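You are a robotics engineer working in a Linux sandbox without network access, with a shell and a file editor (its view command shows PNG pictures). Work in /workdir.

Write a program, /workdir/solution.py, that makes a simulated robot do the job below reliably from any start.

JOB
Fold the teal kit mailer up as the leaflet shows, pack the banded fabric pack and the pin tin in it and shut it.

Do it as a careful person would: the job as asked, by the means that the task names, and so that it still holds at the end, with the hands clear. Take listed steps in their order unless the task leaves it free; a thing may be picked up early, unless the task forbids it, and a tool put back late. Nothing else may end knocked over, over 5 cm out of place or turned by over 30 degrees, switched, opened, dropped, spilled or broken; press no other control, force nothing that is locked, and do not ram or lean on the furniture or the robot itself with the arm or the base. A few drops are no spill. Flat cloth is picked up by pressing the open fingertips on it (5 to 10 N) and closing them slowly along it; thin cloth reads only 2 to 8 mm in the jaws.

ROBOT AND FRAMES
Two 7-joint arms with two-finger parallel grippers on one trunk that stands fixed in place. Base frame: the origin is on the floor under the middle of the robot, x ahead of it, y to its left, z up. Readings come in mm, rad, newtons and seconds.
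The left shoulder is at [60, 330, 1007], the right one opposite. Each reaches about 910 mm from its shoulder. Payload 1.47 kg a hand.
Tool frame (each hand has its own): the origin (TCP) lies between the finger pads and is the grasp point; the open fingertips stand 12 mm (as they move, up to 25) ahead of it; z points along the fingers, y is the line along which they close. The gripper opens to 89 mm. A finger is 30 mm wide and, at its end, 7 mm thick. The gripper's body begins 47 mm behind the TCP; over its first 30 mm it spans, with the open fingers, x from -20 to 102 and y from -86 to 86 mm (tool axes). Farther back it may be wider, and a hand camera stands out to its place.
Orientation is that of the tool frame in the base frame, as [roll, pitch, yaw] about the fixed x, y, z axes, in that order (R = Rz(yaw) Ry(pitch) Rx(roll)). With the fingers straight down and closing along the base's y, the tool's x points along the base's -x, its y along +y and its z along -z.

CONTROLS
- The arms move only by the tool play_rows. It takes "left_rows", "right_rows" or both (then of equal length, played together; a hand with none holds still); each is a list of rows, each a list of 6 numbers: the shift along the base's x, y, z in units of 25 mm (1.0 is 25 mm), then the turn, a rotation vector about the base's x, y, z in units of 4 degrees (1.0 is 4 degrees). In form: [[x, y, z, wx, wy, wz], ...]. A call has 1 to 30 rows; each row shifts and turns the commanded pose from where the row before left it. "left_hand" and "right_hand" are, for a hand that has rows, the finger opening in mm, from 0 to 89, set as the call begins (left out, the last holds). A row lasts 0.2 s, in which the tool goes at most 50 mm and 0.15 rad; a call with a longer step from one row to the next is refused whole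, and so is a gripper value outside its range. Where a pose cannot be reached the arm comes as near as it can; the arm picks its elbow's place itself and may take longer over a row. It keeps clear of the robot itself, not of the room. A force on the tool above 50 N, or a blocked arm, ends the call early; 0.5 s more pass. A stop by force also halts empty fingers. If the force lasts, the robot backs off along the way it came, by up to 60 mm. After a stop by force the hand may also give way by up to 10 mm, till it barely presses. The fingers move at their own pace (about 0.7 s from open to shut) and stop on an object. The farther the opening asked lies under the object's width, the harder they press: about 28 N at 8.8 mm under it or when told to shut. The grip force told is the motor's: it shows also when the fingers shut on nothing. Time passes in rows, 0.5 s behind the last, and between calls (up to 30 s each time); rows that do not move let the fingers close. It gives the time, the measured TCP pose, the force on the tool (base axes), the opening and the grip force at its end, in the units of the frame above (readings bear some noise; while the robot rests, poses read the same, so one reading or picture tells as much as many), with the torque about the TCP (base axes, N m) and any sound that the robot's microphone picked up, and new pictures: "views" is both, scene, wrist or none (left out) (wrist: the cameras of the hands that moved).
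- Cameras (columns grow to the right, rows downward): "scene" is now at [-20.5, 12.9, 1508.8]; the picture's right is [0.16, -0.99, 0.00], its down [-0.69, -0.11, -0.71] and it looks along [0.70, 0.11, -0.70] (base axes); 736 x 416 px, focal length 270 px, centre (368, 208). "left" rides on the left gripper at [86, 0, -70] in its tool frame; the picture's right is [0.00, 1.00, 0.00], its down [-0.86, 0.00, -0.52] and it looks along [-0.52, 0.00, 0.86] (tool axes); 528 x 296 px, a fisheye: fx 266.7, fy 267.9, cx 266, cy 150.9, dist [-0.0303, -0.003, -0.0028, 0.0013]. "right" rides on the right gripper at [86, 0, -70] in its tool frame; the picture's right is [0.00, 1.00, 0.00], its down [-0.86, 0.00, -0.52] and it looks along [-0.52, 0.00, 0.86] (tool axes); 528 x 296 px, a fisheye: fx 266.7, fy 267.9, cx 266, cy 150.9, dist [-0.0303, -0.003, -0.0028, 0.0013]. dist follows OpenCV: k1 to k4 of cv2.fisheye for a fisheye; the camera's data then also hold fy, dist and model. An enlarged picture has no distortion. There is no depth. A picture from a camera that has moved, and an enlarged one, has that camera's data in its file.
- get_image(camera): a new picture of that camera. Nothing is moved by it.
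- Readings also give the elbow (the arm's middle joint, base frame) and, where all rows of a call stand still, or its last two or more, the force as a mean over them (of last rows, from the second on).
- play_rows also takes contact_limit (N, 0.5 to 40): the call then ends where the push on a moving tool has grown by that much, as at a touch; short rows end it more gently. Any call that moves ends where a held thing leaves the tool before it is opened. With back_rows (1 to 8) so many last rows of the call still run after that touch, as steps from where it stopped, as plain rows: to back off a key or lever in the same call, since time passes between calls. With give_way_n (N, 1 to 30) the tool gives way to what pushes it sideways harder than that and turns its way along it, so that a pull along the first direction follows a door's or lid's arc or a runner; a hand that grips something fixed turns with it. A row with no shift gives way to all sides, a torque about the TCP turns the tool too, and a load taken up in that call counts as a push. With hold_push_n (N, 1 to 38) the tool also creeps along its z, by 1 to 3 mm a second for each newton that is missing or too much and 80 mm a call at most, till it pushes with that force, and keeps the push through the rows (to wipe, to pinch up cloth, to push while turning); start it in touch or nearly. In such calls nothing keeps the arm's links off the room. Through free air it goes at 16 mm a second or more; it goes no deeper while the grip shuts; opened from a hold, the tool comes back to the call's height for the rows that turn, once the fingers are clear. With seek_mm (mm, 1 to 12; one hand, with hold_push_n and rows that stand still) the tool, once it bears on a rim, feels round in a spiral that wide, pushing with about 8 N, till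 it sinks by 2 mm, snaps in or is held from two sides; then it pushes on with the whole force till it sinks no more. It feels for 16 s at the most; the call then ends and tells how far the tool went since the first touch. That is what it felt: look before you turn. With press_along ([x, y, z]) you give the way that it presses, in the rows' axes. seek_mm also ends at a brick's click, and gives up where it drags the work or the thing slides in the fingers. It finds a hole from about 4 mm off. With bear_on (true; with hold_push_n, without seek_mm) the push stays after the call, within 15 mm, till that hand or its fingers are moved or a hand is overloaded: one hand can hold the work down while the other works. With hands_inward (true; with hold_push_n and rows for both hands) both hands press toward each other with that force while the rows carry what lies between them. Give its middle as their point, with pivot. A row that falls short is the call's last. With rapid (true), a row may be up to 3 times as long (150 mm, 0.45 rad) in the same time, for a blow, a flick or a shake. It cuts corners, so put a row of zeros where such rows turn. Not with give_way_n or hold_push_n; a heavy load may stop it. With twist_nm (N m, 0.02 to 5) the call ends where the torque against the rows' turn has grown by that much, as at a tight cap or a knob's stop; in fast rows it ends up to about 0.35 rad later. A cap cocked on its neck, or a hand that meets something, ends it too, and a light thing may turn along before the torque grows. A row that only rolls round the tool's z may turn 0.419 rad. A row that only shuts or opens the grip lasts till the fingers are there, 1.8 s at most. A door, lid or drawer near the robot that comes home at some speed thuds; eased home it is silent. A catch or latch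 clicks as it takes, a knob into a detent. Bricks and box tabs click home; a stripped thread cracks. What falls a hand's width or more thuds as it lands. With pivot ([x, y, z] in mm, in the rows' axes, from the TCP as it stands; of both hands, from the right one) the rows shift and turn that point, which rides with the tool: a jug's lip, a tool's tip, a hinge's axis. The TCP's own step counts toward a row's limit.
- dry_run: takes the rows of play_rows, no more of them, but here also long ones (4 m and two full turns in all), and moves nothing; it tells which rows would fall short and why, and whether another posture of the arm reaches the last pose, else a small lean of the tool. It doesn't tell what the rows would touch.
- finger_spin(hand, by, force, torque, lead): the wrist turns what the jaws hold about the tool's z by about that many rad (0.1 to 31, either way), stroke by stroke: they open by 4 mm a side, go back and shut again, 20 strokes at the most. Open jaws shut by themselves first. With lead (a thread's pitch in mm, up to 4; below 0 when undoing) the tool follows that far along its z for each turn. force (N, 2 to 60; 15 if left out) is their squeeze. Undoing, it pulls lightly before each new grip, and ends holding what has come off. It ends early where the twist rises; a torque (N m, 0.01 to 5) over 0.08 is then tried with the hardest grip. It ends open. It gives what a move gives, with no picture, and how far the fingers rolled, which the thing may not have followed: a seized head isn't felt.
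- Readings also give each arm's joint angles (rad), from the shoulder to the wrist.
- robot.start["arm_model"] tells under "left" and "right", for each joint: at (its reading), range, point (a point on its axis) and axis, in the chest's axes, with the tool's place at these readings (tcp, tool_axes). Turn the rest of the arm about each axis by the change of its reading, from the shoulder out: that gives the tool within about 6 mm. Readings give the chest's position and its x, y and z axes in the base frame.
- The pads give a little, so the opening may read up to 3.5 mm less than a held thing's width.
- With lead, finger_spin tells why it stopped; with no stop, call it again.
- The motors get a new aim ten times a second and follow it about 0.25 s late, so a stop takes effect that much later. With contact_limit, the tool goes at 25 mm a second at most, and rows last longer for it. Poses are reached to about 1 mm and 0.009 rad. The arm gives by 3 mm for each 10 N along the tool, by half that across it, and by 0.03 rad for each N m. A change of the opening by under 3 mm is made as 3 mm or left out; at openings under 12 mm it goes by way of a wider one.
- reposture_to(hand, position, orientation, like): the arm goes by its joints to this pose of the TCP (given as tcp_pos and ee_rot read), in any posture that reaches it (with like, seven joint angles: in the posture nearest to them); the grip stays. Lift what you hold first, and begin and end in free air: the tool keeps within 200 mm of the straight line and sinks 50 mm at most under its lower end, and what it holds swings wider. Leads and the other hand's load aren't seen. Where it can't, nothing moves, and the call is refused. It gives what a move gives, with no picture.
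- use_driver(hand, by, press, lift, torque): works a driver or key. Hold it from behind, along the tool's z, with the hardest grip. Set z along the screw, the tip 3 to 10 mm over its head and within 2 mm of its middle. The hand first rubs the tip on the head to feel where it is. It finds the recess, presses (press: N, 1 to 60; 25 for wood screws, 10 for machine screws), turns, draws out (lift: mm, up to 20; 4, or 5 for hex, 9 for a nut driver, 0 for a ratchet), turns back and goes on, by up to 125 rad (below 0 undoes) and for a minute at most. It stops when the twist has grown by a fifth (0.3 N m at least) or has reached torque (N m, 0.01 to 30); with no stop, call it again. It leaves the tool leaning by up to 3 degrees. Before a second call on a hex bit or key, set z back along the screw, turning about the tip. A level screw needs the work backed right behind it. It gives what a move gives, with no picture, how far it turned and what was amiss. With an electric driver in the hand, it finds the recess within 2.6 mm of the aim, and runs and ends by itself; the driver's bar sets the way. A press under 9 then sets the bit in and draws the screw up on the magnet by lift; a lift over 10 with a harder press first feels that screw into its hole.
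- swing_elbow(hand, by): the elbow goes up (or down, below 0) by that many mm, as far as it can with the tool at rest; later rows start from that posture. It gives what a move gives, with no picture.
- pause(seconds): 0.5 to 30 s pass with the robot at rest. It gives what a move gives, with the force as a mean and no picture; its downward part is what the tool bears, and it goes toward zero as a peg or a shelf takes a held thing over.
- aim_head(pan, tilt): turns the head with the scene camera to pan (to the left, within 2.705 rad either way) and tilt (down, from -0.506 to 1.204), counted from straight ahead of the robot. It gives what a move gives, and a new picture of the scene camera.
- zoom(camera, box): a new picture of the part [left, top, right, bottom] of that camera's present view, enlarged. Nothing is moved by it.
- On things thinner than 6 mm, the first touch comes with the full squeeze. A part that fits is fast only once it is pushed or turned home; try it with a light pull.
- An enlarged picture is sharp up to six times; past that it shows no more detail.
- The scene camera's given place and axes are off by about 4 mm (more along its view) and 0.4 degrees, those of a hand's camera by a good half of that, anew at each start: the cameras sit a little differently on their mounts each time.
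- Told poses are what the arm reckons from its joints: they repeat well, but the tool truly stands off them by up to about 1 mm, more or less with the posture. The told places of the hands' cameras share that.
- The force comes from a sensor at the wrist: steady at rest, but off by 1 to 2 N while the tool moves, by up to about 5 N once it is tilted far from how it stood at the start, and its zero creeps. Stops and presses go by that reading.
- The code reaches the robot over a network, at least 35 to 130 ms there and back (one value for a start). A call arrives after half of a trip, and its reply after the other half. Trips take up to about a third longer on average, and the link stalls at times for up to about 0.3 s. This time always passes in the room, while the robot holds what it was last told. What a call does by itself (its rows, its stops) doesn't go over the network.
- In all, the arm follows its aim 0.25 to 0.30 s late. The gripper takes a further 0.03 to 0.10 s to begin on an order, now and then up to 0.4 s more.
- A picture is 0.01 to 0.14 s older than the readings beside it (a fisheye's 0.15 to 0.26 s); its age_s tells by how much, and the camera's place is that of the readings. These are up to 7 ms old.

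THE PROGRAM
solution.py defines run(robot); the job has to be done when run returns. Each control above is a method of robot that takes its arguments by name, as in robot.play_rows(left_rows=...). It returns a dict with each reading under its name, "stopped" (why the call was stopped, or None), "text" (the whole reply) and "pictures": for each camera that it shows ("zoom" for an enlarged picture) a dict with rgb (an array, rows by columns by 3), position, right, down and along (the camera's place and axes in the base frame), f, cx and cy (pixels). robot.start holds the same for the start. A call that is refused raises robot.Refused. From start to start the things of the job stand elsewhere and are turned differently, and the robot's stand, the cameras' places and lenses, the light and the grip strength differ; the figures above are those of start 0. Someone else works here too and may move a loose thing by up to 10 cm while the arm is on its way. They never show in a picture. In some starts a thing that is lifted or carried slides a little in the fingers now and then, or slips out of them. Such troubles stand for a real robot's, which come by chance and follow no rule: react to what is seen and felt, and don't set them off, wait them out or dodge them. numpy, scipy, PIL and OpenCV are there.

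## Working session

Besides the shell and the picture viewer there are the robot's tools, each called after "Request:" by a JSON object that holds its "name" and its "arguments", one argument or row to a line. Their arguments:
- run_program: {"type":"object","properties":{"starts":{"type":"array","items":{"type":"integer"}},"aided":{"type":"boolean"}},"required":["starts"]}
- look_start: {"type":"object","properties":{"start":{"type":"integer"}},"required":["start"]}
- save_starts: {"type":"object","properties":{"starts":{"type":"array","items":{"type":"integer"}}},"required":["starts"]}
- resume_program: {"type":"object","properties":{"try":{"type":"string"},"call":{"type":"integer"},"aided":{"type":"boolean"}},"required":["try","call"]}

Start 0 reads:
time: 0.0
left_tcp_pos: [445.1, 267.5, 1015.8]
left_ee_rot: [3.141, 0.0, 3.142]
left_wrist_force: [0.0, 0.0, 0.0]
left_wrist_torque: [0.0, 0.0, 0.0]
left_gripper_width: 88.7
left_gripper_force: 0.1
left_joint angles: [0.974, -0.398, -0.7, 2.194, -0.264, 1.271, -2.747]
left_elbow: [45.0, 411.9, 1292.9]
right_tcp_pos: [389.2, -557.4, 1079.2]
right_ee_rot: [3.14, -0.002, 3.142]
right_wrist_force: [0.0, 0.0, 0.0]
right_wrist_torque: [0.0, 0.0, 0.0]
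right_gripper_width: 88.7
right_gripper_force: 0.0
right_joint angles: [-0.918, -0.276, 0.267, 1.993, 0.073, 1.417, 2.47]
right_elbow: [52.1, -297.0, 1302.9]
chest position: [0.0, -0.1, 1007.1]
chest axes: [[1.0, 0.0, 0.0], [0.0, 1.0, 0.0], [0.0, 0.0, 1.0]]
head pan, tilt: [0.157, 0.777]
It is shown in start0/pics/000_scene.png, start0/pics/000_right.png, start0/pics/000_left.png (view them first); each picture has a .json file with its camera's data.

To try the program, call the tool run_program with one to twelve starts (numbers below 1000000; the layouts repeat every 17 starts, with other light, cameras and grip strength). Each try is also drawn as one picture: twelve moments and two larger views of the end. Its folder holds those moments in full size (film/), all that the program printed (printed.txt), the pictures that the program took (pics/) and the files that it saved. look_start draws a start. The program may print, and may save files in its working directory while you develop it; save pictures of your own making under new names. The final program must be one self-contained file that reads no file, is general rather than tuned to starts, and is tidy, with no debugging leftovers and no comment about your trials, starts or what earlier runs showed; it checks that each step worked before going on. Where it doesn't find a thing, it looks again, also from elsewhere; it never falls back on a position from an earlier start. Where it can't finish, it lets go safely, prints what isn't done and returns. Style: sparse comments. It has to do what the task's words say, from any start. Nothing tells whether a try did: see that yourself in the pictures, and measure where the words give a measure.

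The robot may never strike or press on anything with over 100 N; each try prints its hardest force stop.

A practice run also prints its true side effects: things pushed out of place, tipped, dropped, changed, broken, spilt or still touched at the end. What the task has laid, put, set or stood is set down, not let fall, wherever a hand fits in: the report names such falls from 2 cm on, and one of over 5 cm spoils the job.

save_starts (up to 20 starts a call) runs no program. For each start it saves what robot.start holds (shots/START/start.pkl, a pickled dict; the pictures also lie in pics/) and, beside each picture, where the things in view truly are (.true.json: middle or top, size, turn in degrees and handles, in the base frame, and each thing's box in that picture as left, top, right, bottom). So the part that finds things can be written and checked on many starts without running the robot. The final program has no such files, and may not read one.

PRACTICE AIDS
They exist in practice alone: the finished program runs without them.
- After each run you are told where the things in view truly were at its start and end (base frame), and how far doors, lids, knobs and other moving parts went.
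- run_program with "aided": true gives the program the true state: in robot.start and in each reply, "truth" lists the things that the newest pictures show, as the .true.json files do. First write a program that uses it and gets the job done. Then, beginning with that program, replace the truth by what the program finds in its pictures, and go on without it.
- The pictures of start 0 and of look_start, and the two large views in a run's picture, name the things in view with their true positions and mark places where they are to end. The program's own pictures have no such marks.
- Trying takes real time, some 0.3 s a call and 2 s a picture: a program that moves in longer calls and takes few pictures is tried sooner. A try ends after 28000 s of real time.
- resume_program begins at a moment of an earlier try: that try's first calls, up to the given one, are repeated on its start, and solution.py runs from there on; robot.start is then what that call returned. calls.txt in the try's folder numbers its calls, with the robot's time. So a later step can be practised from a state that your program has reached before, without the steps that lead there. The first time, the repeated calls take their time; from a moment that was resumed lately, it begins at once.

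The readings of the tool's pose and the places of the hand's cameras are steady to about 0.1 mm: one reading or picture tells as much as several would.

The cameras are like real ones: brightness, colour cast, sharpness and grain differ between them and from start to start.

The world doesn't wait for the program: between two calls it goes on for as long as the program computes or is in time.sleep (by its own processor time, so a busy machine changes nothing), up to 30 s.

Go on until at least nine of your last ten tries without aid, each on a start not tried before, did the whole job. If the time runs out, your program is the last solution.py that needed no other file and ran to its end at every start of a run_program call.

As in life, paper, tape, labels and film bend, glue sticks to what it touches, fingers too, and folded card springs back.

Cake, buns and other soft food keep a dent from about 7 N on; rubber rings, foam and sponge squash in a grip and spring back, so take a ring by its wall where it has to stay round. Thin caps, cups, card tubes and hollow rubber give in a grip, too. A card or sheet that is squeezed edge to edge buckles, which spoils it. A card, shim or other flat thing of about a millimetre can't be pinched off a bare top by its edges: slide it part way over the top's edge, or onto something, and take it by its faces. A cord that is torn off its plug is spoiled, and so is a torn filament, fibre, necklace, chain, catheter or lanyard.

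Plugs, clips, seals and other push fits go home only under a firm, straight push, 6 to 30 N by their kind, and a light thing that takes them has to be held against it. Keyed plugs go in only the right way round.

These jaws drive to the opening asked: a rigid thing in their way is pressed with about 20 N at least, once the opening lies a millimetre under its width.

```bash
cd /workdir; ls -laR . | head -50; cat start0/pics/*.json; nproc; free -g; python3 -V
```

```text
.:
total 16
drwxr-xr-x  4 agent agent 4096 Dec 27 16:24 .
drwxr-xr-x 22 root  root  4096 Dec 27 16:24 ..
drwxr-xr-x  2 agent agent 4096 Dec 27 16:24 pics
drwxr-xr-x  3 agent agent 4096 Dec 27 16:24 start0

./pics:
total 8
drwxr-xr-x 2 agent agent 4096 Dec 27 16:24 .
drwxr-xr-x 4 agent agent 4096 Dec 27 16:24 ..

./start0:
total 12
drwxr-xr-x 3 agent agent 4096 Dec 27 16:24 .
drwxr-xr-x 4 agent agent 4096 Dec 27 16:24 ..
drwxr-xr-x 2 agent agent 4096 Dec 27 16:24 pics

./start0/pics:
total 964
drwxr-xr-x 2 agent agent   4096 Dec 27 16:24 .
drwxr-xr-x 3 agent agent   4096 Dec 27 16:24 ..
-rw-r--r-- 1 agent agent    270 Jan  1  1970 000_left.json
-rw-r--r-- 1 agent agent 233654 Jan  1  1970 000_left.png
-rw-r--r-- 1 agent agent    271 Jan  1  1970 000_right.json
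-rw-r--r-- 1 agent agent 223355 Jan  1  1970 000_right.png
-rw-r--r-- 1 agent agent    192 Jan  1  1970 000_scene.json
-rw-r--r-- 1 agent agent 500535 Jan  1  1970 000_scene.png
{"position": [359.5, 266.9, 1086.3], "right": [-0.0009, 1.0, -0.0003], "down": [0.8561, 0.0009, 0.5168], "along": [0.5168, 0.0002, -0.8561], "f": 266.7, "cx": 266.0, "cy": 150.9, "fy": 267.9, "dist": [-0.0303, -0.003, -0.0028, 0.0013], "model": "fisheye", "age_s": 0.19}{"position": [303.5, -557.6, 1149.9], "right": [-0.0011, 1.0, 0.0012], "down": [0.8569, 0.0004, 0.5155], "along": [0.5155, 0.0016, -0.8569], "f": 266.7, "cx": 266.0, "cy": 150.9, "fy": 267.9, "dist": [-0.0303, -0.003, -0.0028, 0.0013], "model": "fisheye", "age_s": 0.166}{"position": [-20.5, 12.9, 1508.8], "right": [0.1558, -0.9878, 0.0], "down": [-0.693, -0.1093, -0.7127], "along": [0.704, 0.111, -0.7015], "f": 270.2, "cx": 368.0, "cy": 208.0, "age_s": 0.037}2
               total        used        free      shared  buff/cache   available
Mem:               3           0           3           0           0           3
Swap:              0           0           0
Python 3.13.15
```

View /workdir/start0/pics/000_scene.png

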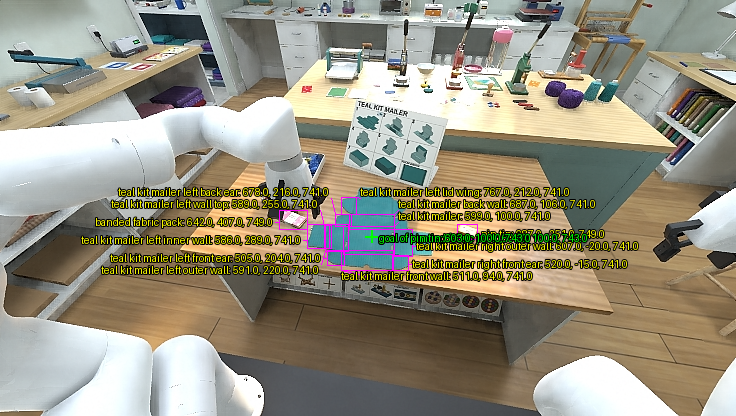

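View /workdir/start0/pics/000_left.png

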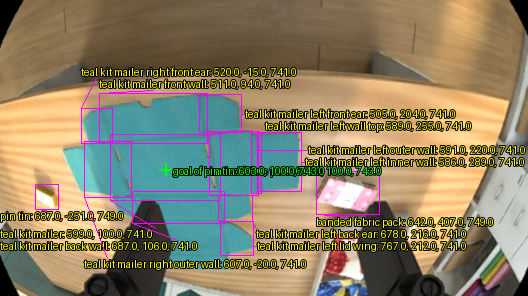

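View /workdir/start0/pics/000_right.png

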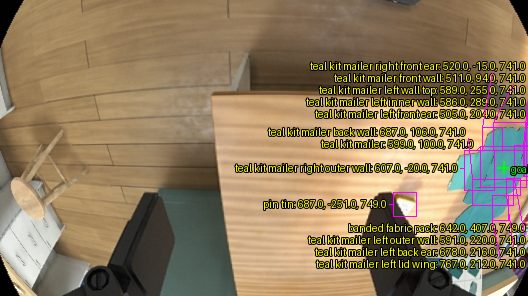

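Request:
{"name": "save_starts", "arguments": {
  "starts": [0,1,2,3,4,5,6,7,8,9,10,11,12,13,14,15,16]
}}

```text
shots/0: start.pkl, pics/000_scene.true.json, pics/000_right.true.json, pics/000_left.true.json
shots/1: start.pkl, pics/000_scene.true.json, pics/000_right.true.json, pics/000_left.true.json
shots/2: start.pkl, pics/000_scene.true.json, pics/000_right.true.json, pics/000_left.true.json
shots/3: start.pkl, pics/000_scene.true.json, pics/000_right.true.json, pics/000_left.true.json
shots/4: start.pkl, pics/000_scene.true.json, pics/000_right.true.json, pics/000_left.true.json
shots/5: start.pkl, pics/000_scene.true.json, pics/000_right.true.json, pics/000_left.true.json
shots/6: start.pkl, pics/000_scene.true.json, pics/000_right.true.json, pics/000_left.true.json
shots/7: start.pkl, pics/000_scene.true.json, pics/000_right.true.json, pics/000_left.true.json
shots/8: start.pkl, pics/000_scene.true.json, pics/000_right.true.json, pics/000_left.true.json
shots/9: start.pkl, pics/000_scene.true.json, pics/000_right.true.json, pics/000_left.true.json
shots/10: start.pkl, pics/000_scene.true.json, pics/000_right.true.json, pics/000_left.true.json
shots/11: start.pkl, pics/000_scene.true.json, pics/000_right.true.json, pics/000_left.true.json
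shots/12: start.pkl, pics/000_scene.true.json, pics/000_right.true.json, pics/000_left.true.json
shots/13: start.pkl, pics/000_scene.true.json, pics/000_right.true.json, pics/000_left.true.json
shots/14: start.pkl, pics/000_scene.true.json, pics/000_right.true.json, pics/000_left.true.json
shots/15: start.pkl, pics/000_scene.true.json, pics/000_right.true.json, pics/000_left.true.json
shots/16: start.pkl, pics/000_scene.true.json, pics/000_right.true.json, pics/000_left.true.json
```

```bash
cd /workdir; cat > solution.py <<'EOF'
import numpy as np
from PIL import Image
def run(robot):
    print(robot.start.keys())
    for k,v in robot.start.items():
        if k!='pictures': print(k, v)
    r=robot.zoom(camera='scene', box=[335,90,455,195])
    print(r['text'])
    r=robot.zoom(camera='scene', box=[345,95,405,145])
    r=robot.zoom(camera='scene', box=[390,100,450,150])
    r=robot.zoom(camera='scene', box=[340,135,400,185])
    r=robot.zoom(camera='scene', box=[385,140,445,190])
    r=robot.zoom(camera='scene', box=[270,180,490,290])
EOF
```

```text
(no output)
```

Request:
{"name": "run_program", "arguments": {
  "starts": [0],
  "aided": true
}}

```text
start 0: the program ran to its end; ended at 1 s after 6 calls; force stops 0; side effects: none; picture: runs/002_start0/film.png
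truly, at the start (base frame, mm): teal kit mailer middle [599.0, 100.0, 741.0], turned -86.0 degrees; banded fabric pack middle [642.0, 407.0, 749.0], turned -108.0 degrees; teal kit mailer inside top [603.0, 100.0, 743.0], turned -86.0 degrees; pin tin middle [687.0, -251.0, 749.0], turned -109.0 degrees; teal kit mailer left front ear middle [505.0, 204.0, 741.0], turned to -0.0 degrees (shut 90.0, open 0.0); teal kit mailer left inner wall middle [586.0, 289.0, 741.0], turned to 0.0 degrees (shut 90.0, open 0.0); teal kit mailer left wall top middle [589.0, 255.0, 741.0], turned to 0.0 degrees (shut 90.0, open 0.0); teal kit mailer left outer wall middle [591.0, 220.0, 741.0], turned to -0.0 degrees (shut 90.0, open 0.0); teal kit mailer front wall middle [511.0, 94.0, 741.0], turned to 0.0 degrees (shut 90.0, open 0.0); teal kit mailer left back ear middle [678.0, 216.0, 741.0], turned to 0.0 degrees (shut 90.0, open 0.0); teal kit mailer back wall middle [687.0, 106.0, 741.0], turned to -0.0 degrees (shut 90.0, open 0.0); teal kit mailer right front ear middle [520.0, -15.0, 741.0], turned to -0.0 degrees (shut 90.0, open 0.0); teal kit mailer left lid wing middle [767.0, 212.0, 741.0], turned to 0.0 degrees (shut 90.0, open 0.0); teal kit mailer right outer wall middle [607.0, -20.0, 741.0], turned to -0.0 degrees (shut 90.0, open 0.0)
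truly, at the end (base frame, mm): teal kit mailer middle [599.0, 100.0, 741.0], turned -86.0 degrees; banded fabric pack middle [642.0, 407.0, 749.0], turned -108.0 degrees; teal kit mailer inside top [603.0, 100.0, 743.0], turned -86.0 degrees; pin tin middle [687.0, -251.0, 749.0], turned -109.0 degrees; teal kit mailer left front ear middle [505.0, 204.0, 741.0], turned to -0.0 degrees (shut 90.0, open 0.0); teal kit mailer left inner wall middle [586.0, 289.0, 741.0], turned to 0.0 degrees (shut 90.0, open 0.0); teal kit mailer left wall top middle [589.0, 255.0, 741.0], turned to 0.0 degrees (shut 90.0, open 0.0); teal kit mailer left outer wall middle [591.0, 220.0, 741.0], turned to -0.0 degrees (shut 90.0, open 0.0); teal kit mailer front wall middle [511.0, 94.0, 741.0], turned to 0.0 degrees (shut 90.0, open 0.0); teal kit mailer left back ear middle [678.0, 216.0, 741.0], turned to 0.0 degrees (shut 90.0, open 0.0); teal kit mailer back wall middle [687.0, 106.0, 741.0], turned to -0.0 degrees (shut 90.0, open 0.0); teal kit mailer right front ear middle [520.0, -15.0, 741.0], turned to -0.0 degrees (shut 90.0, open 0.0); teal kit mailer left lid wing middle [767.0, 212.0, 741.0], turned to 0.0 degrees (shut 90.0, open 0.0); teal kit mailer right outer wall middle [607.0, -20.0, 741.0], turned to -0.0 degrees (shut 90.0, open 0.0)
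truly, parts that move: teal kit mailer left front ear turns from 90 (shut) to 0 (open) degrees: -0 at the start, -0 to -0 on the way, -0 at the end; teal kit mailer left inner wall turns from 90 (shut) to 0 (open) degrees: 0 at the start, 0 to 0 on the way, 0 at the end; teal kit mailer left wall top turns from 90 (shut) to 0 (open) degrees: 0 at the start, 0 to 0 on the way, 0 at the end; teal kit mailer left outer wall turns from 90 (shut) to 0 (open) degrees: -0 at the start, -0 to -0 on the way, -0 at the end; teal kit mailer front wall turns from 90 (shut) to 0 (open) degrees: 0 at the start, 0 to 0 on the way, 0 at the end; teal kit mailer left back ear turns from 90 (shut) to 0 (open) degrees: 0 at the start, 0 to 0 on the way, 0 at the end; teal kit mailer back wall turns from 90 (shut) to 0 (open) degrees: -0 at the start, -0 to -0 on the way, -0 at the end; teal kit mailer right front ear turns from 90 (shut) to 0 (open) degrees: -0 at the start, -0 to -0 on the way, -0 at the end
ot': [682.0, 191.0, 741.0], 'now': 0.0, 'shut_open': [90.0, 0.0]}, {'name': 'teal kit mailer back wall', 'centre': [687.0, 106.0, 741.0], 'moves': 'turns', 'axis': [0.07, -1.0, 0.0], 'pivot': [655.0, 104.0, 741.0], 'now': -0.0, 'shut_open': [90.0, 0.0]}, {'name': 'teal kit mailer right front ear', 'centre': [520.0, -15.0, 741.0], 'handles': [[525.0, -34.0, 741.0]], 'moves': 'turns', 'axis': [-1.0, -0.07, 0.0], 'pivot': [516.0, 10.0, 741.0], 'now': -0.0, 'shut_open': [90.0, 0.0]}, {'name': 'teal kit mailer left lid wing', 'centre': [767.0, 212.0, 741.0], 'handles': [[777.0, 235.0, 741.0]], 'moves': 'turns', 'axis': [1.0, 0.07, 0.0], 'pivot': [766.0, 189.0, 741.0], 'now': 0.0, 'shut_open': [90.0, 0.0]}, {'name': 'teal kit mailer right outer wall', 'centre': [607.0, -20.0, 741.0], 'moves':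 'turns', 'axis': [-1.0, -0.07, 0.0], 'pivot': [605.0, 12.0, 741.0], 'now': -0.0, 'shut_open': [90.0, 0.0]}]
arm_model {'left': {'at': [0.97459, -0.39846, -0.69935, 2.19318, -0.26407, 1.27043, -2.74628], 'range': [[-3.05433, 3.05433], [-2.02458, 2.05949], [-3.05433, 3.05433], [-0.05236, 3.15905], [-3.05433, 3.05433], [-1.65806, 3.10669], [-3.05433, 3.05433]], 'point': [[60.0, 330.0, 0.0], [60.0, 330.0, 0.0], [-3.8, 424.1, 270.1], [44.9, 412.4, 285.6], [375.1, 296.7, 255.7], [375.1, 296.7, 255.7], [445.2, 267.4, 158.6]], 'axis': [[0.0, 0.0, -1.0], [0.8275, 0.5615, 0.0], [0.2179, -0.321, -0.9217], [0.3, 0.9207, -0.2498], [-0.8816, 0.3676, 0.2961], [0.3847, 0.923, -0.0004], [0.0005, 0.0003, 1.0]], 'slides': [False, False, False, False, False, False, False], 'tcp': [445.1, 267.4, 8.8], 'tool_axes': [[-1.0, -0.0003, 0.0005], [-0.0003, 1.0, -0.0003], [-0.0005, -0.0003, -1.0]]}, 'right': {'at': [-0.91752, -0.27594, 0.26756, 1.99334, 0.07261, 1.41756, 2.47016], 'range': [[-3.05433, 3.05433], [-2.02458, 2.05949], [-3.05433, 3.05433], [-0.05236, 3.15905], [-3.05433, 3.05433], [-1.65806, 3.10669], [-3.05433, 3.05433]], 'point': [[60.0, -330.0, 0.0], [60.0, -330.0, 0.0], [11.5, -266.6, 281.9], [52.1, -296.9, 295.7], [330.1, -510.2, 319.0], [330.1, -510.2, 319.0], [389.4, -557.4, 221.8]], 'axis': [[0.0, 0.0, 1.0], [0.794, 0.6079, 0.0], [-0.1656, 0.2163, 0.9622], [0.6111, 0.7882, -0.072], [0.7739, -0.6141, -0.1549], [0.6216, 0.7833, -0.0004], [-0.002, 0.0011, -1.0]], 'slides': [False, False, False, False, False, False, False], 'tcp': [389.1, -557.2, 72.0], 'tool_axes': [[-1.0, -0.0006, 0.002], [-0.0006, 1.0, 0.0011], [-0.002, 0.0011, -1.0]]}}
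3.96 times; it has an f, cx and cy of its own
```

```bash
cd /workdir; ls -R runs | head -60; cat runs/002_start0/printed.txt | head -c 6000; cat runs/002_start0/calls.txt; cat shots/0/pics/*.true.json
```

```text
runs:
002_start0

runs/002_start0:
calls.txt
film
film.png
pics
printed.txt
solution.py

runs/002_start0/film:
00_0s.png
01_0s.png
02_0s.png
03_0s.png
04_0s.png
05_0s.png
06_1s.png
07_1s.png
08_1s.png
09_1s.png
10_1s.png
11_1s.png

runs/002_start0/pics:
000_left.json
000_left.png
000_right.json
000_right.png
000_scene.json
000_scene.png
001_zoom.json
001_zoom.png
002_zoom.json
002_zoom.png
003_zoom.json
003_zoom.png
004_zoom.json
004_zoom.png
005_zoom.json
005_zoom.png
006_zoom.json
006_zoom.png
dict_keys(['stopped', 'text', 'time', 'left_tcp_pos', 'left_ee_rot', 'left_wrist_force', 'left_wrist_torque', 'left_gripper_width', 'left_gripper_force', 'left_joint angles', 'left_elbow', 'right_tcp_pos', 'right_ee_rot', 'right_wrist_force', 'right_wrist_torque', 'right_gripper_width', 'right_gripper_force', 'right_joint angles', 'right_elbow', 'chest position', 'chest axes', 'head pan, tilt', 'truth', 'pictures', 'arm_model'])
stopped None
text time: 0.0
left_tcp_pos: [445.1, 267.5, 1015.8]
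left_ee_rot: [3.141, 0.0, 3.142]
left_wrist_force: [0.0, 0.0, 0.0]
left_wrist_torque: [0.0, 0.0, 0.0]
left_gripper_width: 88.7
left_gripper_force: 0.1
left_joint angles: [0.974, -0.398, -0.7, 2.194, -0.264, 1.271, -2.747]
left_elbow: [45.0, 411.9, 1292.9]
right_tcp_pos: [389.2, -557.4, 1079.2]
right_ee_rot: [3.14, -0.002, 3.142]
right_wrist_force: [0.0, 0.0, 0.0]
right_wrist_torque: [0.0, 0.0, 0.0]
right_gripper_width: 88.7
right_gripper_force: 0.0
right_joint angles: [-0.918, -0.276, 0.267, 1.993, 0.073, 1.417, 2.47]
right_elbow: [52.1, -297.0, 1302.9]
chest position: [0.0, -0.1, 1007.1]
chest axes: [[1.0, 0.0, 0.0], [0.0, 1.0, 0.0], [0.0, 0.0, 1.0]]
head pan, tilt: [0.157, 0.777]
time 0.0
left_tcp_pos [445.1, 267.5, 1015.8]
left_ee_rot [3.141, 0.0, 3.142]
left_wrist_force [0.0, 0.0, 0.0]
left_wrist_torque [0.0, 0.0, 0.0]
left_gripper_width 88.7
left_gripper_force 0.1
left_joint angles [0.974, -0.398, -0.7, 2.194, -0.264, 1.271, -2.747]
left_elbow [45.0, 411.9, 1292.9]
right_tcp_pos [389.2, -557.4, 1079.2]
right_ee_rot [3.14, -0.002, 3.142]
right_wrist_force [0.0, 0.0, 0.0]
right_wrist_torque [0.0, 0.0, 0.0]
right_gripper_width 88.7
right_gripper_force 0.0
right_joint angles [-0.918, -0.276, 0.267, 1.993, 0.073, 1.417, 2.47]
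right_elbow [52.1, -297.0, 1302.9]
chest position [0.0, -0.1, 1007.1]
chest axes [[1.0, 0.0, 0.0], [0.0, 1.0, 0.0], [0.0, 0.0, 1.0]]
head pan, tilt [0.157, 0.777]
truth [{'name': 'teal kit mailer', 'centre': [599.0, 100.0, 741.0], 'size': [176.0, 113.0, 3.0], 'yaw': -86.0, 'tilt': 0, 'foot_top_z': [740.0, 743.0]}, {'name': 'banded fabric pack', 'centre': [642.0, 407.0, 749.0], 'size': [100.0, 52.0, 18.0], 'yaw': -108.0, 'tilt': 0, 'foot_top_z': [740.0, 758.0]}, {'name': 'teal kit mailer inside', 'top': [603.0, 100.0, 743.0], 'size': [132.0, 86.0], 'yaw': -86.0}, {'name': 'pin tin', 'centre': [687.0, -251.0, 749.0], 'size': [62.0, 42.0, 18.0], 'yaw': -109.0, 'tilt': 0, 'foot_top_z': [740.0, 758.0]}, {'name': 'teal kit mailer left front ear', 'centre': [505.0, 204.0, 741.0], 'handles': [[508.0, 224.0, 741.0]], 'moves': 'turns', 'axis': [1.0, 0.07, 0.0], 'pivot': [505.0, 179.0, 741.0], 'now': -0.0, 'shut_open': [90.0, 0.0]}, {'name': 'teal kit mailer left inner wall', 'centre': [586.0, 289.0, 741.0], 'handles': [[585.0, 312.0, 741.0]], 'moves': 'turns', 'axis': [1.0, 0.07, 0.0], 'pivot': [588.0, 258.0, 741.0], 'now': 0.0, 'shut_open': [90.0, 0.0]}, {'name': 'teal kit mailer left wall top', 'centre': [589.0, 255.0, 741.0], 'moves': 'turns', 'axis': [1.0, 0.07, 0.0], 'pivot': [589.0, 251.0, 741.0], 'now': 0.0, 'shut_open': [90.0, 0.0]}, {'name': 'teal kit mailer left outer wall', 'centre': [591.0, 220.0, 741.0], 'moves': 'turns', 'axis': [1.0, 0.07, 0.0], 'pivot': [593.0, 188.0, 741.0], 'now': -0.0, 'shut_open': [90.0, 0.0]}, {'name': 'teal kit mailer front wall', 'centre': [511.0, 94.0, 741.0], 'moves': 'turns', 'axis': [-0.07, 1.0, 0.0], 'pivot': [543.0, 96.0, 741.0], 'now': 0.0, 'shut_open': [90.0, 0.0]}, {'name': 'teal kit mailer left back ear', 'centre': [678.0, 216.0, 741.0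], 'handles': [[673.0, 235.0, 741.0]], 'moves': 'turns', 'axis': [1.0, 0.07, 0.0], 'pivot': [682.0, 191.0, 741.0], 'now': 0.0, 'shut_open': [90.0, 0.0]}, {'name': 'teal kit mailer back wall', 'centre': [687.0, 106.0, 741.0], 'moves': 'turns', 'axis': [0.07, -1.0, 0.0], 'pivot': [655.0, 104.0, 741.0], 'now': -0.0, 'shut_open': [90.0, 0.0]}, {'name': 'teal kit mailer right front ear', 'centre': [520.0, -15.0, 741.0], 'handles': [[525.0, -34.0, 741.0]], 'moves': 'turns', 'axis': [-1.0, -0.07, 0.0], 'pivot': [516.0, 10.0, 741.0], 'now': -0.0, 'shut_open': [90.0, 0.0]}, {'name': 'teal kit mailer left lid wing', 'centre': [767.0, 212.0, 741.0], 'handles': [[777.0, 235.0, 741.0]], 'moves': 'turns', 'axis': [1.0, 0.07, 0.0], 'pivot': [766.0, 189.0, 741.0], 'now': 0.0, 'shut_open': [90.0, 0.0]}, {'name': 'teal kit mailer right outer wall', 'centre': [607.0, -20.0, 741.0], 'moves': 'turns', 'axis': [-1.0, -0.07, 0.0], 'pivot': [605.0, 12.0, 741.0], 'now': -0.0, 'shut_open': [90.0, 0.0]}]
arm_model {'left': {'at': [0.97459, -0.39846, -0.69935, 2.19318, -0.26407, 1.27043, -2.74628], 'range': [[-3.05433, 3.05433], [-2.02458, 2.05949], [-3.05433, 3.05433], [-0.05236, 3.15905], [-3.05433, 3.05433], [-1.65806, 3.10669], [-3.05433, 3.05433]], 'point': [[60.0, 330.0, 0.0], [60.0, 330.0, 0.0], [-3.8, 424.1, 270.1], [44.9, 412.4, 285.6], [375.1, 296.7, 255.7], [375.1, 296.7, 255.7], [445.2, 267.4, 158.6]], 'axis': [[0.0, 0.0, -1.0], [0.8275, 0.5615, 0.0], [0.2179, -0.321, -0.9217], [0.3, 0.9207, -0.2498], [-0.8816, 0.3676, 0.2961], [0.3847, 0.923, -0.0004], [0.0005, 0.0003, 1.0]], 'slides': [False, False, False, False, False, False, False], 'tcp': [445.1, 267.4, 8.8], 'tool_axes': [[-1.0, -0.0003, 0.0005], [-0.0003, 1.0, -0.0003], [-0.0005, -0.0003, -1.0]]}, 'right': {'at': [-0.91752, -0.27594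, 0.26756, 1.99334, 0.07261, 1.41756, 2.47016], 'range': [[-3.05433, 3.05433], [-2.02458, 2.05949], [-3.05433, 3.05433], [-0.05236, 3.15905], [-3.05433, 3.05433], [-1.65806, 3.10669], [-3.05433, 3.05433]], 'point': [[60.0, -330.0, 0.0], [60.0, -330.0, 0.0], [11.5, -266.6, 281.9], [52.1, -296.9, 295.7], [330.1, -510.2, 319.0], [330.1, -510.2, 319.0], [389.4, -557.4, 221.8]], 'axis': [[0.0, 0.0, 1.0], [0.794, 0.6079, 0.0], [-0.1656, 0.2163, 0.9622], [0.6111, 0.7882, -0.072], [0.7739, -0.6141, -0.1549], [0.6216, 0.7833, -0.0004], [-0.002, 0.0011, -1.0]], 'slides': [False, False, False, False, False, False, False], 'tcp': [389.1, -557.2, 72.0]1 0.1 s zoom
2 0.2 s zoom
3 0.3 s zoom
4 0.5 s zoom
5 0.6 s zoom
6 0.9 s zoom
{"time_s": 0.0, "things": [{"name": "teal kit mailer", "centre": [599.0, 100.0, 741.0], "size": [176.0, 113.0, 3.0], "yaw": -86.0, "tilt": 0, "foot_top_z": [740.0, 743.0], "box": [110, 134, 220, 200]}, {"name": "banded fabric pack", "centre": [642.0, 407.0, 749.0], "size": [100.0, 52.0, 18.0], "yaw": -108.0, "tilt": 0, "foot_top_z": [740.0, 758.0], "box": [316, 171, 379, 214]}, {"name": "teal kit mailer inside", "top": [603.0, 100.0, 743.0], "size": [132.0, 86.0], "yaw": -86.0}, {"name": "pin tin", "centre": [687.0, -251.0, 749.0], "size": [62.0, 42.0, 18.0], "yaw": -109.0, "tilt": 0, "foot_top_z": [740.0, 758.0], "box": [35, 184, 58, 209]}, {"name": "teal kit mailer left front ear", "centre": [505.0, 204.0, 741.0], "handles": [[508.0, 224.0, 741.0]], "moves": "turns", "axis": [1.0, 0.07, 0.0], "pivot": [505.0, 179.0, 741.0], "now": -0.0, "shut_open": [90.0, 0.0], "box": [199, 94, 241, 132]}, {"name": "teal kit mailer left inner wall", "centre": [586.0, 289.0, 741.0], "handles": [[585.0, 312.0, 741.0]], "moves": "turns", "axis": [1.0, 0.07, 0.0], "pivot": [588.0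, 258.0, 741.0], "now": 0.0, "shut_open": [90.0, 0.0], "box": [257, 132, 301, 191]}, {"name": "teal kit mailer left wall top", "centre": [589.0, 255.0, 741.0], "moves": "turns", "axis": [1.0, 0.07, 0.0], "pivot": [589.0, 251.0, 741.0], "now": 0.0, "shut_open": [90.0, 0.0], "box": [251, 133, 261, 193]}, {"name": "teal kit mailer left outer wall", "centre": [591.0, 220.0, 741.0], "moves": "turns", "axis": [1.0, 0.07, 0.0], "pivot": [593.0, 188.0, 741.0], "now": -0.0, "shut_open": [90.0, 0.0], "box": [209, 131, 258, 195]}, {"name": "teal kit mailer front wall", "centre": [511.0, 94.0, 741.0], "moves": "turns", "axis": [-0.07, 1.0, 0.0], "pivot": [543.0, 96.0, 741.0], "now": 0.0, "shut_open": [90.0, 0.0], "box": [99, 93, 207, 143]}, {"name": "teal kit mailer left back ear", "centre": [678.0, 216.0, 741.0], "handles": [[673.0, 235.0, 741.0]], "moves": "turns", "axis": [1.0, 0.07, 0.0], "pivot": [682.0, 191.0, 741.0], "now": 0.0, "shut_open": [90.0, 0.0], "box": [218, 195, 252, 221]}, {"name": "teal kit mailer back wall", "centre": [687.0, 106.0, 741.0], "moves": "turns", "axis": [0.07, -1.0, 0.0], "pivot": [655.0, 104.0, 741.0], "now": -0.0, "shut_open": [90.0, 0.0], "box": [132, 191, 224, 223]}, {"name": "teal kit mailer right front ear", "centre": [520.0, -15.0, 741.0], "handles": [[525.0, -34.0, 741.0]], "moves": "turns", "axis": [-1.0, -0.07, 0.0], "pivot": [516.0, 10.0, 741.0], "now": -0.0, "shut_open": [90.0, 0.0], "box": [81, 108, 112, 143]}, {"name": "teal kit mailer left lid wing", "centre": [767.0, 212.0, 741.0], "handles": [[777.0, 235.0, 741.0]], "moves": "turns", "axis": [1.0, 0.07, 0.0], "pivot": [766.0, 189.0, 741.0], "now": 0.0, "shut_open": [90.0, 0.0], "box": [220, 221, 253, 255]}, {"name": "teal kit mailer right outer wall", "centre": [607.0, -20.0, 741.0],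 "moves": "turns", "axis": [-1.0, -0.07, 0.0], "pivot": [605.0, 12.0, 741.0], "now": -0.0, "shut_open": [90.0, 0.0], "box": [84, 141, 131, 197]}]}{"time_s": 0.0, "things": [{"name": "teal kit mailer", "centre": [599.0, 100.0, 741.0], "size": [176.0, 113.0, 3.0], "yaw": -86.0, "tilt": 0, "foot_top_z": [740.0, 743.0], "box": [480, 146, 526, 187]}, {"name": "banded fabric pack", "centre": [642.0, 407.0, 749.0], "size": [100.0, 52.0, 18.0], "yaw": -108.0, "tilt": 0, "foot_top_z": [740.0, 758.0], "box": [534, 164, 549, 186]}, {"name": "teal kit mailer inside", "top": [603.0, 100.0, 743.0], "size": [132.0, 86.0], "yaw": -86.0}, {"name": "pin tin", "centre": [687.0, -251.0, 749.0], "size": [62.0, 42.0, 18.0], "yaw": -109.0, "tilt": 0, "foot_top_z": [740.0, 758.0], "box": [393, 192, 416, 216]}, {"name": "teal kit mailer left front ear", "centre": [505.0, 204.0, 741.0], "handles": [[508.0, 224.0, 741.0]], "moves": "turns", "axis": [1.0, 0.07, 0.0], "pivot": [505.0, 179.0, 741.0], "now": -0.0, "shut_open": [90.0, 0.0], "box": [526, 127, 538, 146]}, {"name": "teal kit mailer left inner wall", "centre": [586.0, 289.0, 741.0], "handles": [[585.0, 312.0, 741.0]], "moves": "turns", "axis": [1.0, 0.07, 0.0], "pivot": [588.0, 258.0, 741.0], "now": 0.0, "shut_open": [90.0, 0.0], "box": [524, 146, 543, 176]}, {"name": "teal kit mailer left wall top", "centre": [589.0, 255.0, 741.0], "moves": "turns", "axis": [1.0, 0.07, 0.0], "pivot": [589.0, 251.0, 741.0], "now": 0.0, "shut_open": [90.0, 0.0], "box": [523, 146, 535, 176]}, {"name": "teal kit mailer left outer wall", "centre": [591.0, 220.0, 741.0], "moves": "turns", "axis": [1.0, 0.07, 0.0], "pivot": [593.0, 188.0, 741.0], "now": -0.0, "shut_open": [90.0, 0.0], "box": [514, 145, 535, 180]}, {"name": "teal kit mailer front wall", "centre":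 [511.0, 94.0, 741.0], "moves": "turns", "axis": [-0.07, 1.0, 0.0], "pivot": [543.0, 96.0, 741.0], "now": 0.0, "shut_open": [90.0, 0.0], "box": [493, 122, 533, 150]}, {"name": "teal kit mailer left back ear", "centre": [678.0, 216.0, 741.0], "handles": [[673.0, 235.0, 741.0]], "moves": "turns", "axis": [1.0, 0.07, 0.0], "pivot": [682.0, 191.0, 741.0], "now": 0.0, "shut_open": [90.0, 0.0], "box": [506, 178, 520, 195]}, {"name": "teal kit mailer back wall", "centre": [687.0, 106.0, 741.0], "moves": "turns", "axis": [0.07, -1.0, 0.0], "pivot": [655.0, 104.0, 741.0], "now": -0.0, "shut_open": [90.0, 0.0], "box": [472, 179, 513, 205]}, {"name": "teal kit mailer right front ear", "centre": [520.0, -15.0, 741.0], "handles": [[525.0, -34.0, 741.0]], "moves": "turns", "axis": [-1.0, -0.07, 0.0], "pivot": [516.0, 10.0, 741.0], "now": -0.0, "shut_open": [90.0, 0.0], "box": [482, 127, 502, 150]}, {"name": "teal kit mailer left lid wing", "centre": [767.0, 212.0, 741.0], "handles": [[777.0, 235.0, 741.0]], "moves": "turns", "axis": [1.0, 0.07, 0.0], "pivot": [766.0, 189.0, 741.0], "now": 0.0, "shut_open": [90.0, 0.0], "box": [492, 195, 508, 220]}, {"name": "teal kit mailer right outer wall", "centre": [607.0, -20.0, 741.0], "moves": "turns", "axis": [-1.0, -0.07, 0.0], "pivot": [605.0, 12.0, 741.0], "now": -0.0, "shut_open": [90.0, 0.0], "box": [464, 150, 494, 190]}]}{"time_s": 0.0, "things": [{"name": "teal kit mailer", "centre": [599.0, 100.0, 741.0], "size": [176.0, 113.0, 3.0], "yaw": -86.0, "tilt": 0, "foot_top_z": [740.0, 743.0], "box": [343, 226, 394, 254]}, {"name": "banded fabric pack", "centre": [642.0, 407.0, 749.0], "size": [100.0, 52.0, 18.0], "yaw": -108.0, "tilt": 0, "foot_top_z": [740.0, 758.0], "box": [279, 210, 307, 229]}, {"name": "teal kit mailer inside", "top": [603.0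, 100.0, 743.0], "size": [132.0, 86.0], "yaw": -86.0}, {"name": "pin tin", "centre": [687.0, -251.0, 749.0], "size": [62.0, 42.0, 18.0], "yaw": -109.0, "tilt": 0, "foot_top_z": [740.0, 758.0], "box": [457, 224, 477, 239]}, {"name": "teal kit mailer left front ear", "centre": [505.0, 204.0, 741.0], "handles": [[508.0, 224.0, 741.0]], "moves": "turns", "axis": [1.0, 0.07, 0.0], "pivot": [505.0, 179.0, 741.0], "now": -0.0, "shut_open": [90.0, 0.0], "box": [327, 250, 344, 265]}, {"name": "teal kit mailer left inner wall", "centre": [586.0, 289.0, 741.0], "handles": [[585.0, 312.0, 741.0]], "moves": "turns", "axis": [1.0, 0.07, 0.0], "pivot": [588.0, 258.0, 741.0], "now": 0.0, "shut_open": [90.0, 0.0], "box": [307, 224, 329, 248]}, {"name": "teal kit mailer left wall top", "centre": [589.0, 255.0, 741.0], "moves": "turns", "axis": [1.0, 0.07, 0.0], "pivot": [589.0, 251.0, 741.0], "now": 0.0, "shut_open": [90.0, 0.0], "box": [324, 225, 331, 248]}, {"name": "teal kit mailer left outer wall", "centre": [591.0, 220.0, 741.0], "moves": "turns", "axis": [1.0, 0.07, 0.0], "pivot": [593.0, 188.0, 741.0], "now": -0.0, "shut_open": [90.0, 0.0], "box": [325, 224, 348, 251]}, {"name": "teal kit mailer front wall", "centre": [511.0, 94.0, 741.0], "moves": "turns", "axis": [-0.07, 1.0, 0.0], "pivot": [543.0, 96.0, 741.0], "now": 0.0, "shut_open": [90.0, 0.0], "box": [341, 250, 393, 270]}, {"name": "teal kit mailer left back ear", "centre": [678.0, 216.0, 741.0], "handles": [[673.0, 235.0, 741.0]], "moves": "turns", "axis": [1.0, 0.07, 0.0], "pivot": [682.0, 191.0, 741.0], "now": 0.0, "shut_open": [90.0, 0.0], "box": [335, 214, 351, 226]}, {"name": "teal kit mailer back wall", "centre": [687.0, 106.0, 741.0], "moves": "turns", "axis": [0.07, -1.0, 0.0], "pivot": [655.0, 104.0, 741.0], "now":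 -0.0, "shut_open": [90.0, 0.0], "box": [349, 214, 394, 229]}, {"name": "teal kit mailer right front ear", "centre": [520.0, -15.0, 741.0], "handles": [[525.0, -34.0, 741.0]], "moves": "turns", "axis": [-1.0, -0.07, 0.0], "pivot": [516.0, 10.0, 741.0], "now": -0.0, "shut_open": [90.0, 0.0], "box": [392, 255, 408, 270]}, {"name": "teal kit mailer left lid wing", "centre": [767.0, 212.0, 741.0], "handles": [[777.0, 235.0, 741.0]], "moves": "turns", "axis": [1.0, 0.07, 0.0], "pivot": [766.0, 189.0, 741.0], "now": 0.0, "shut_open": [90.0, 0.0], "box": [341, 197, 356, 214]}, {"name": "teal kit mailer right outer wall", "centre": [607.0, -20.0, 741.0], "moves": "turns", "axis": [-1.0, -0.07, 0.0], "pivot": [605.0, 12.0, 741.0], "now": -0.0, "shut_open": [90.0, 0.0], "box": [394, 229, 412, 256]}]}
```

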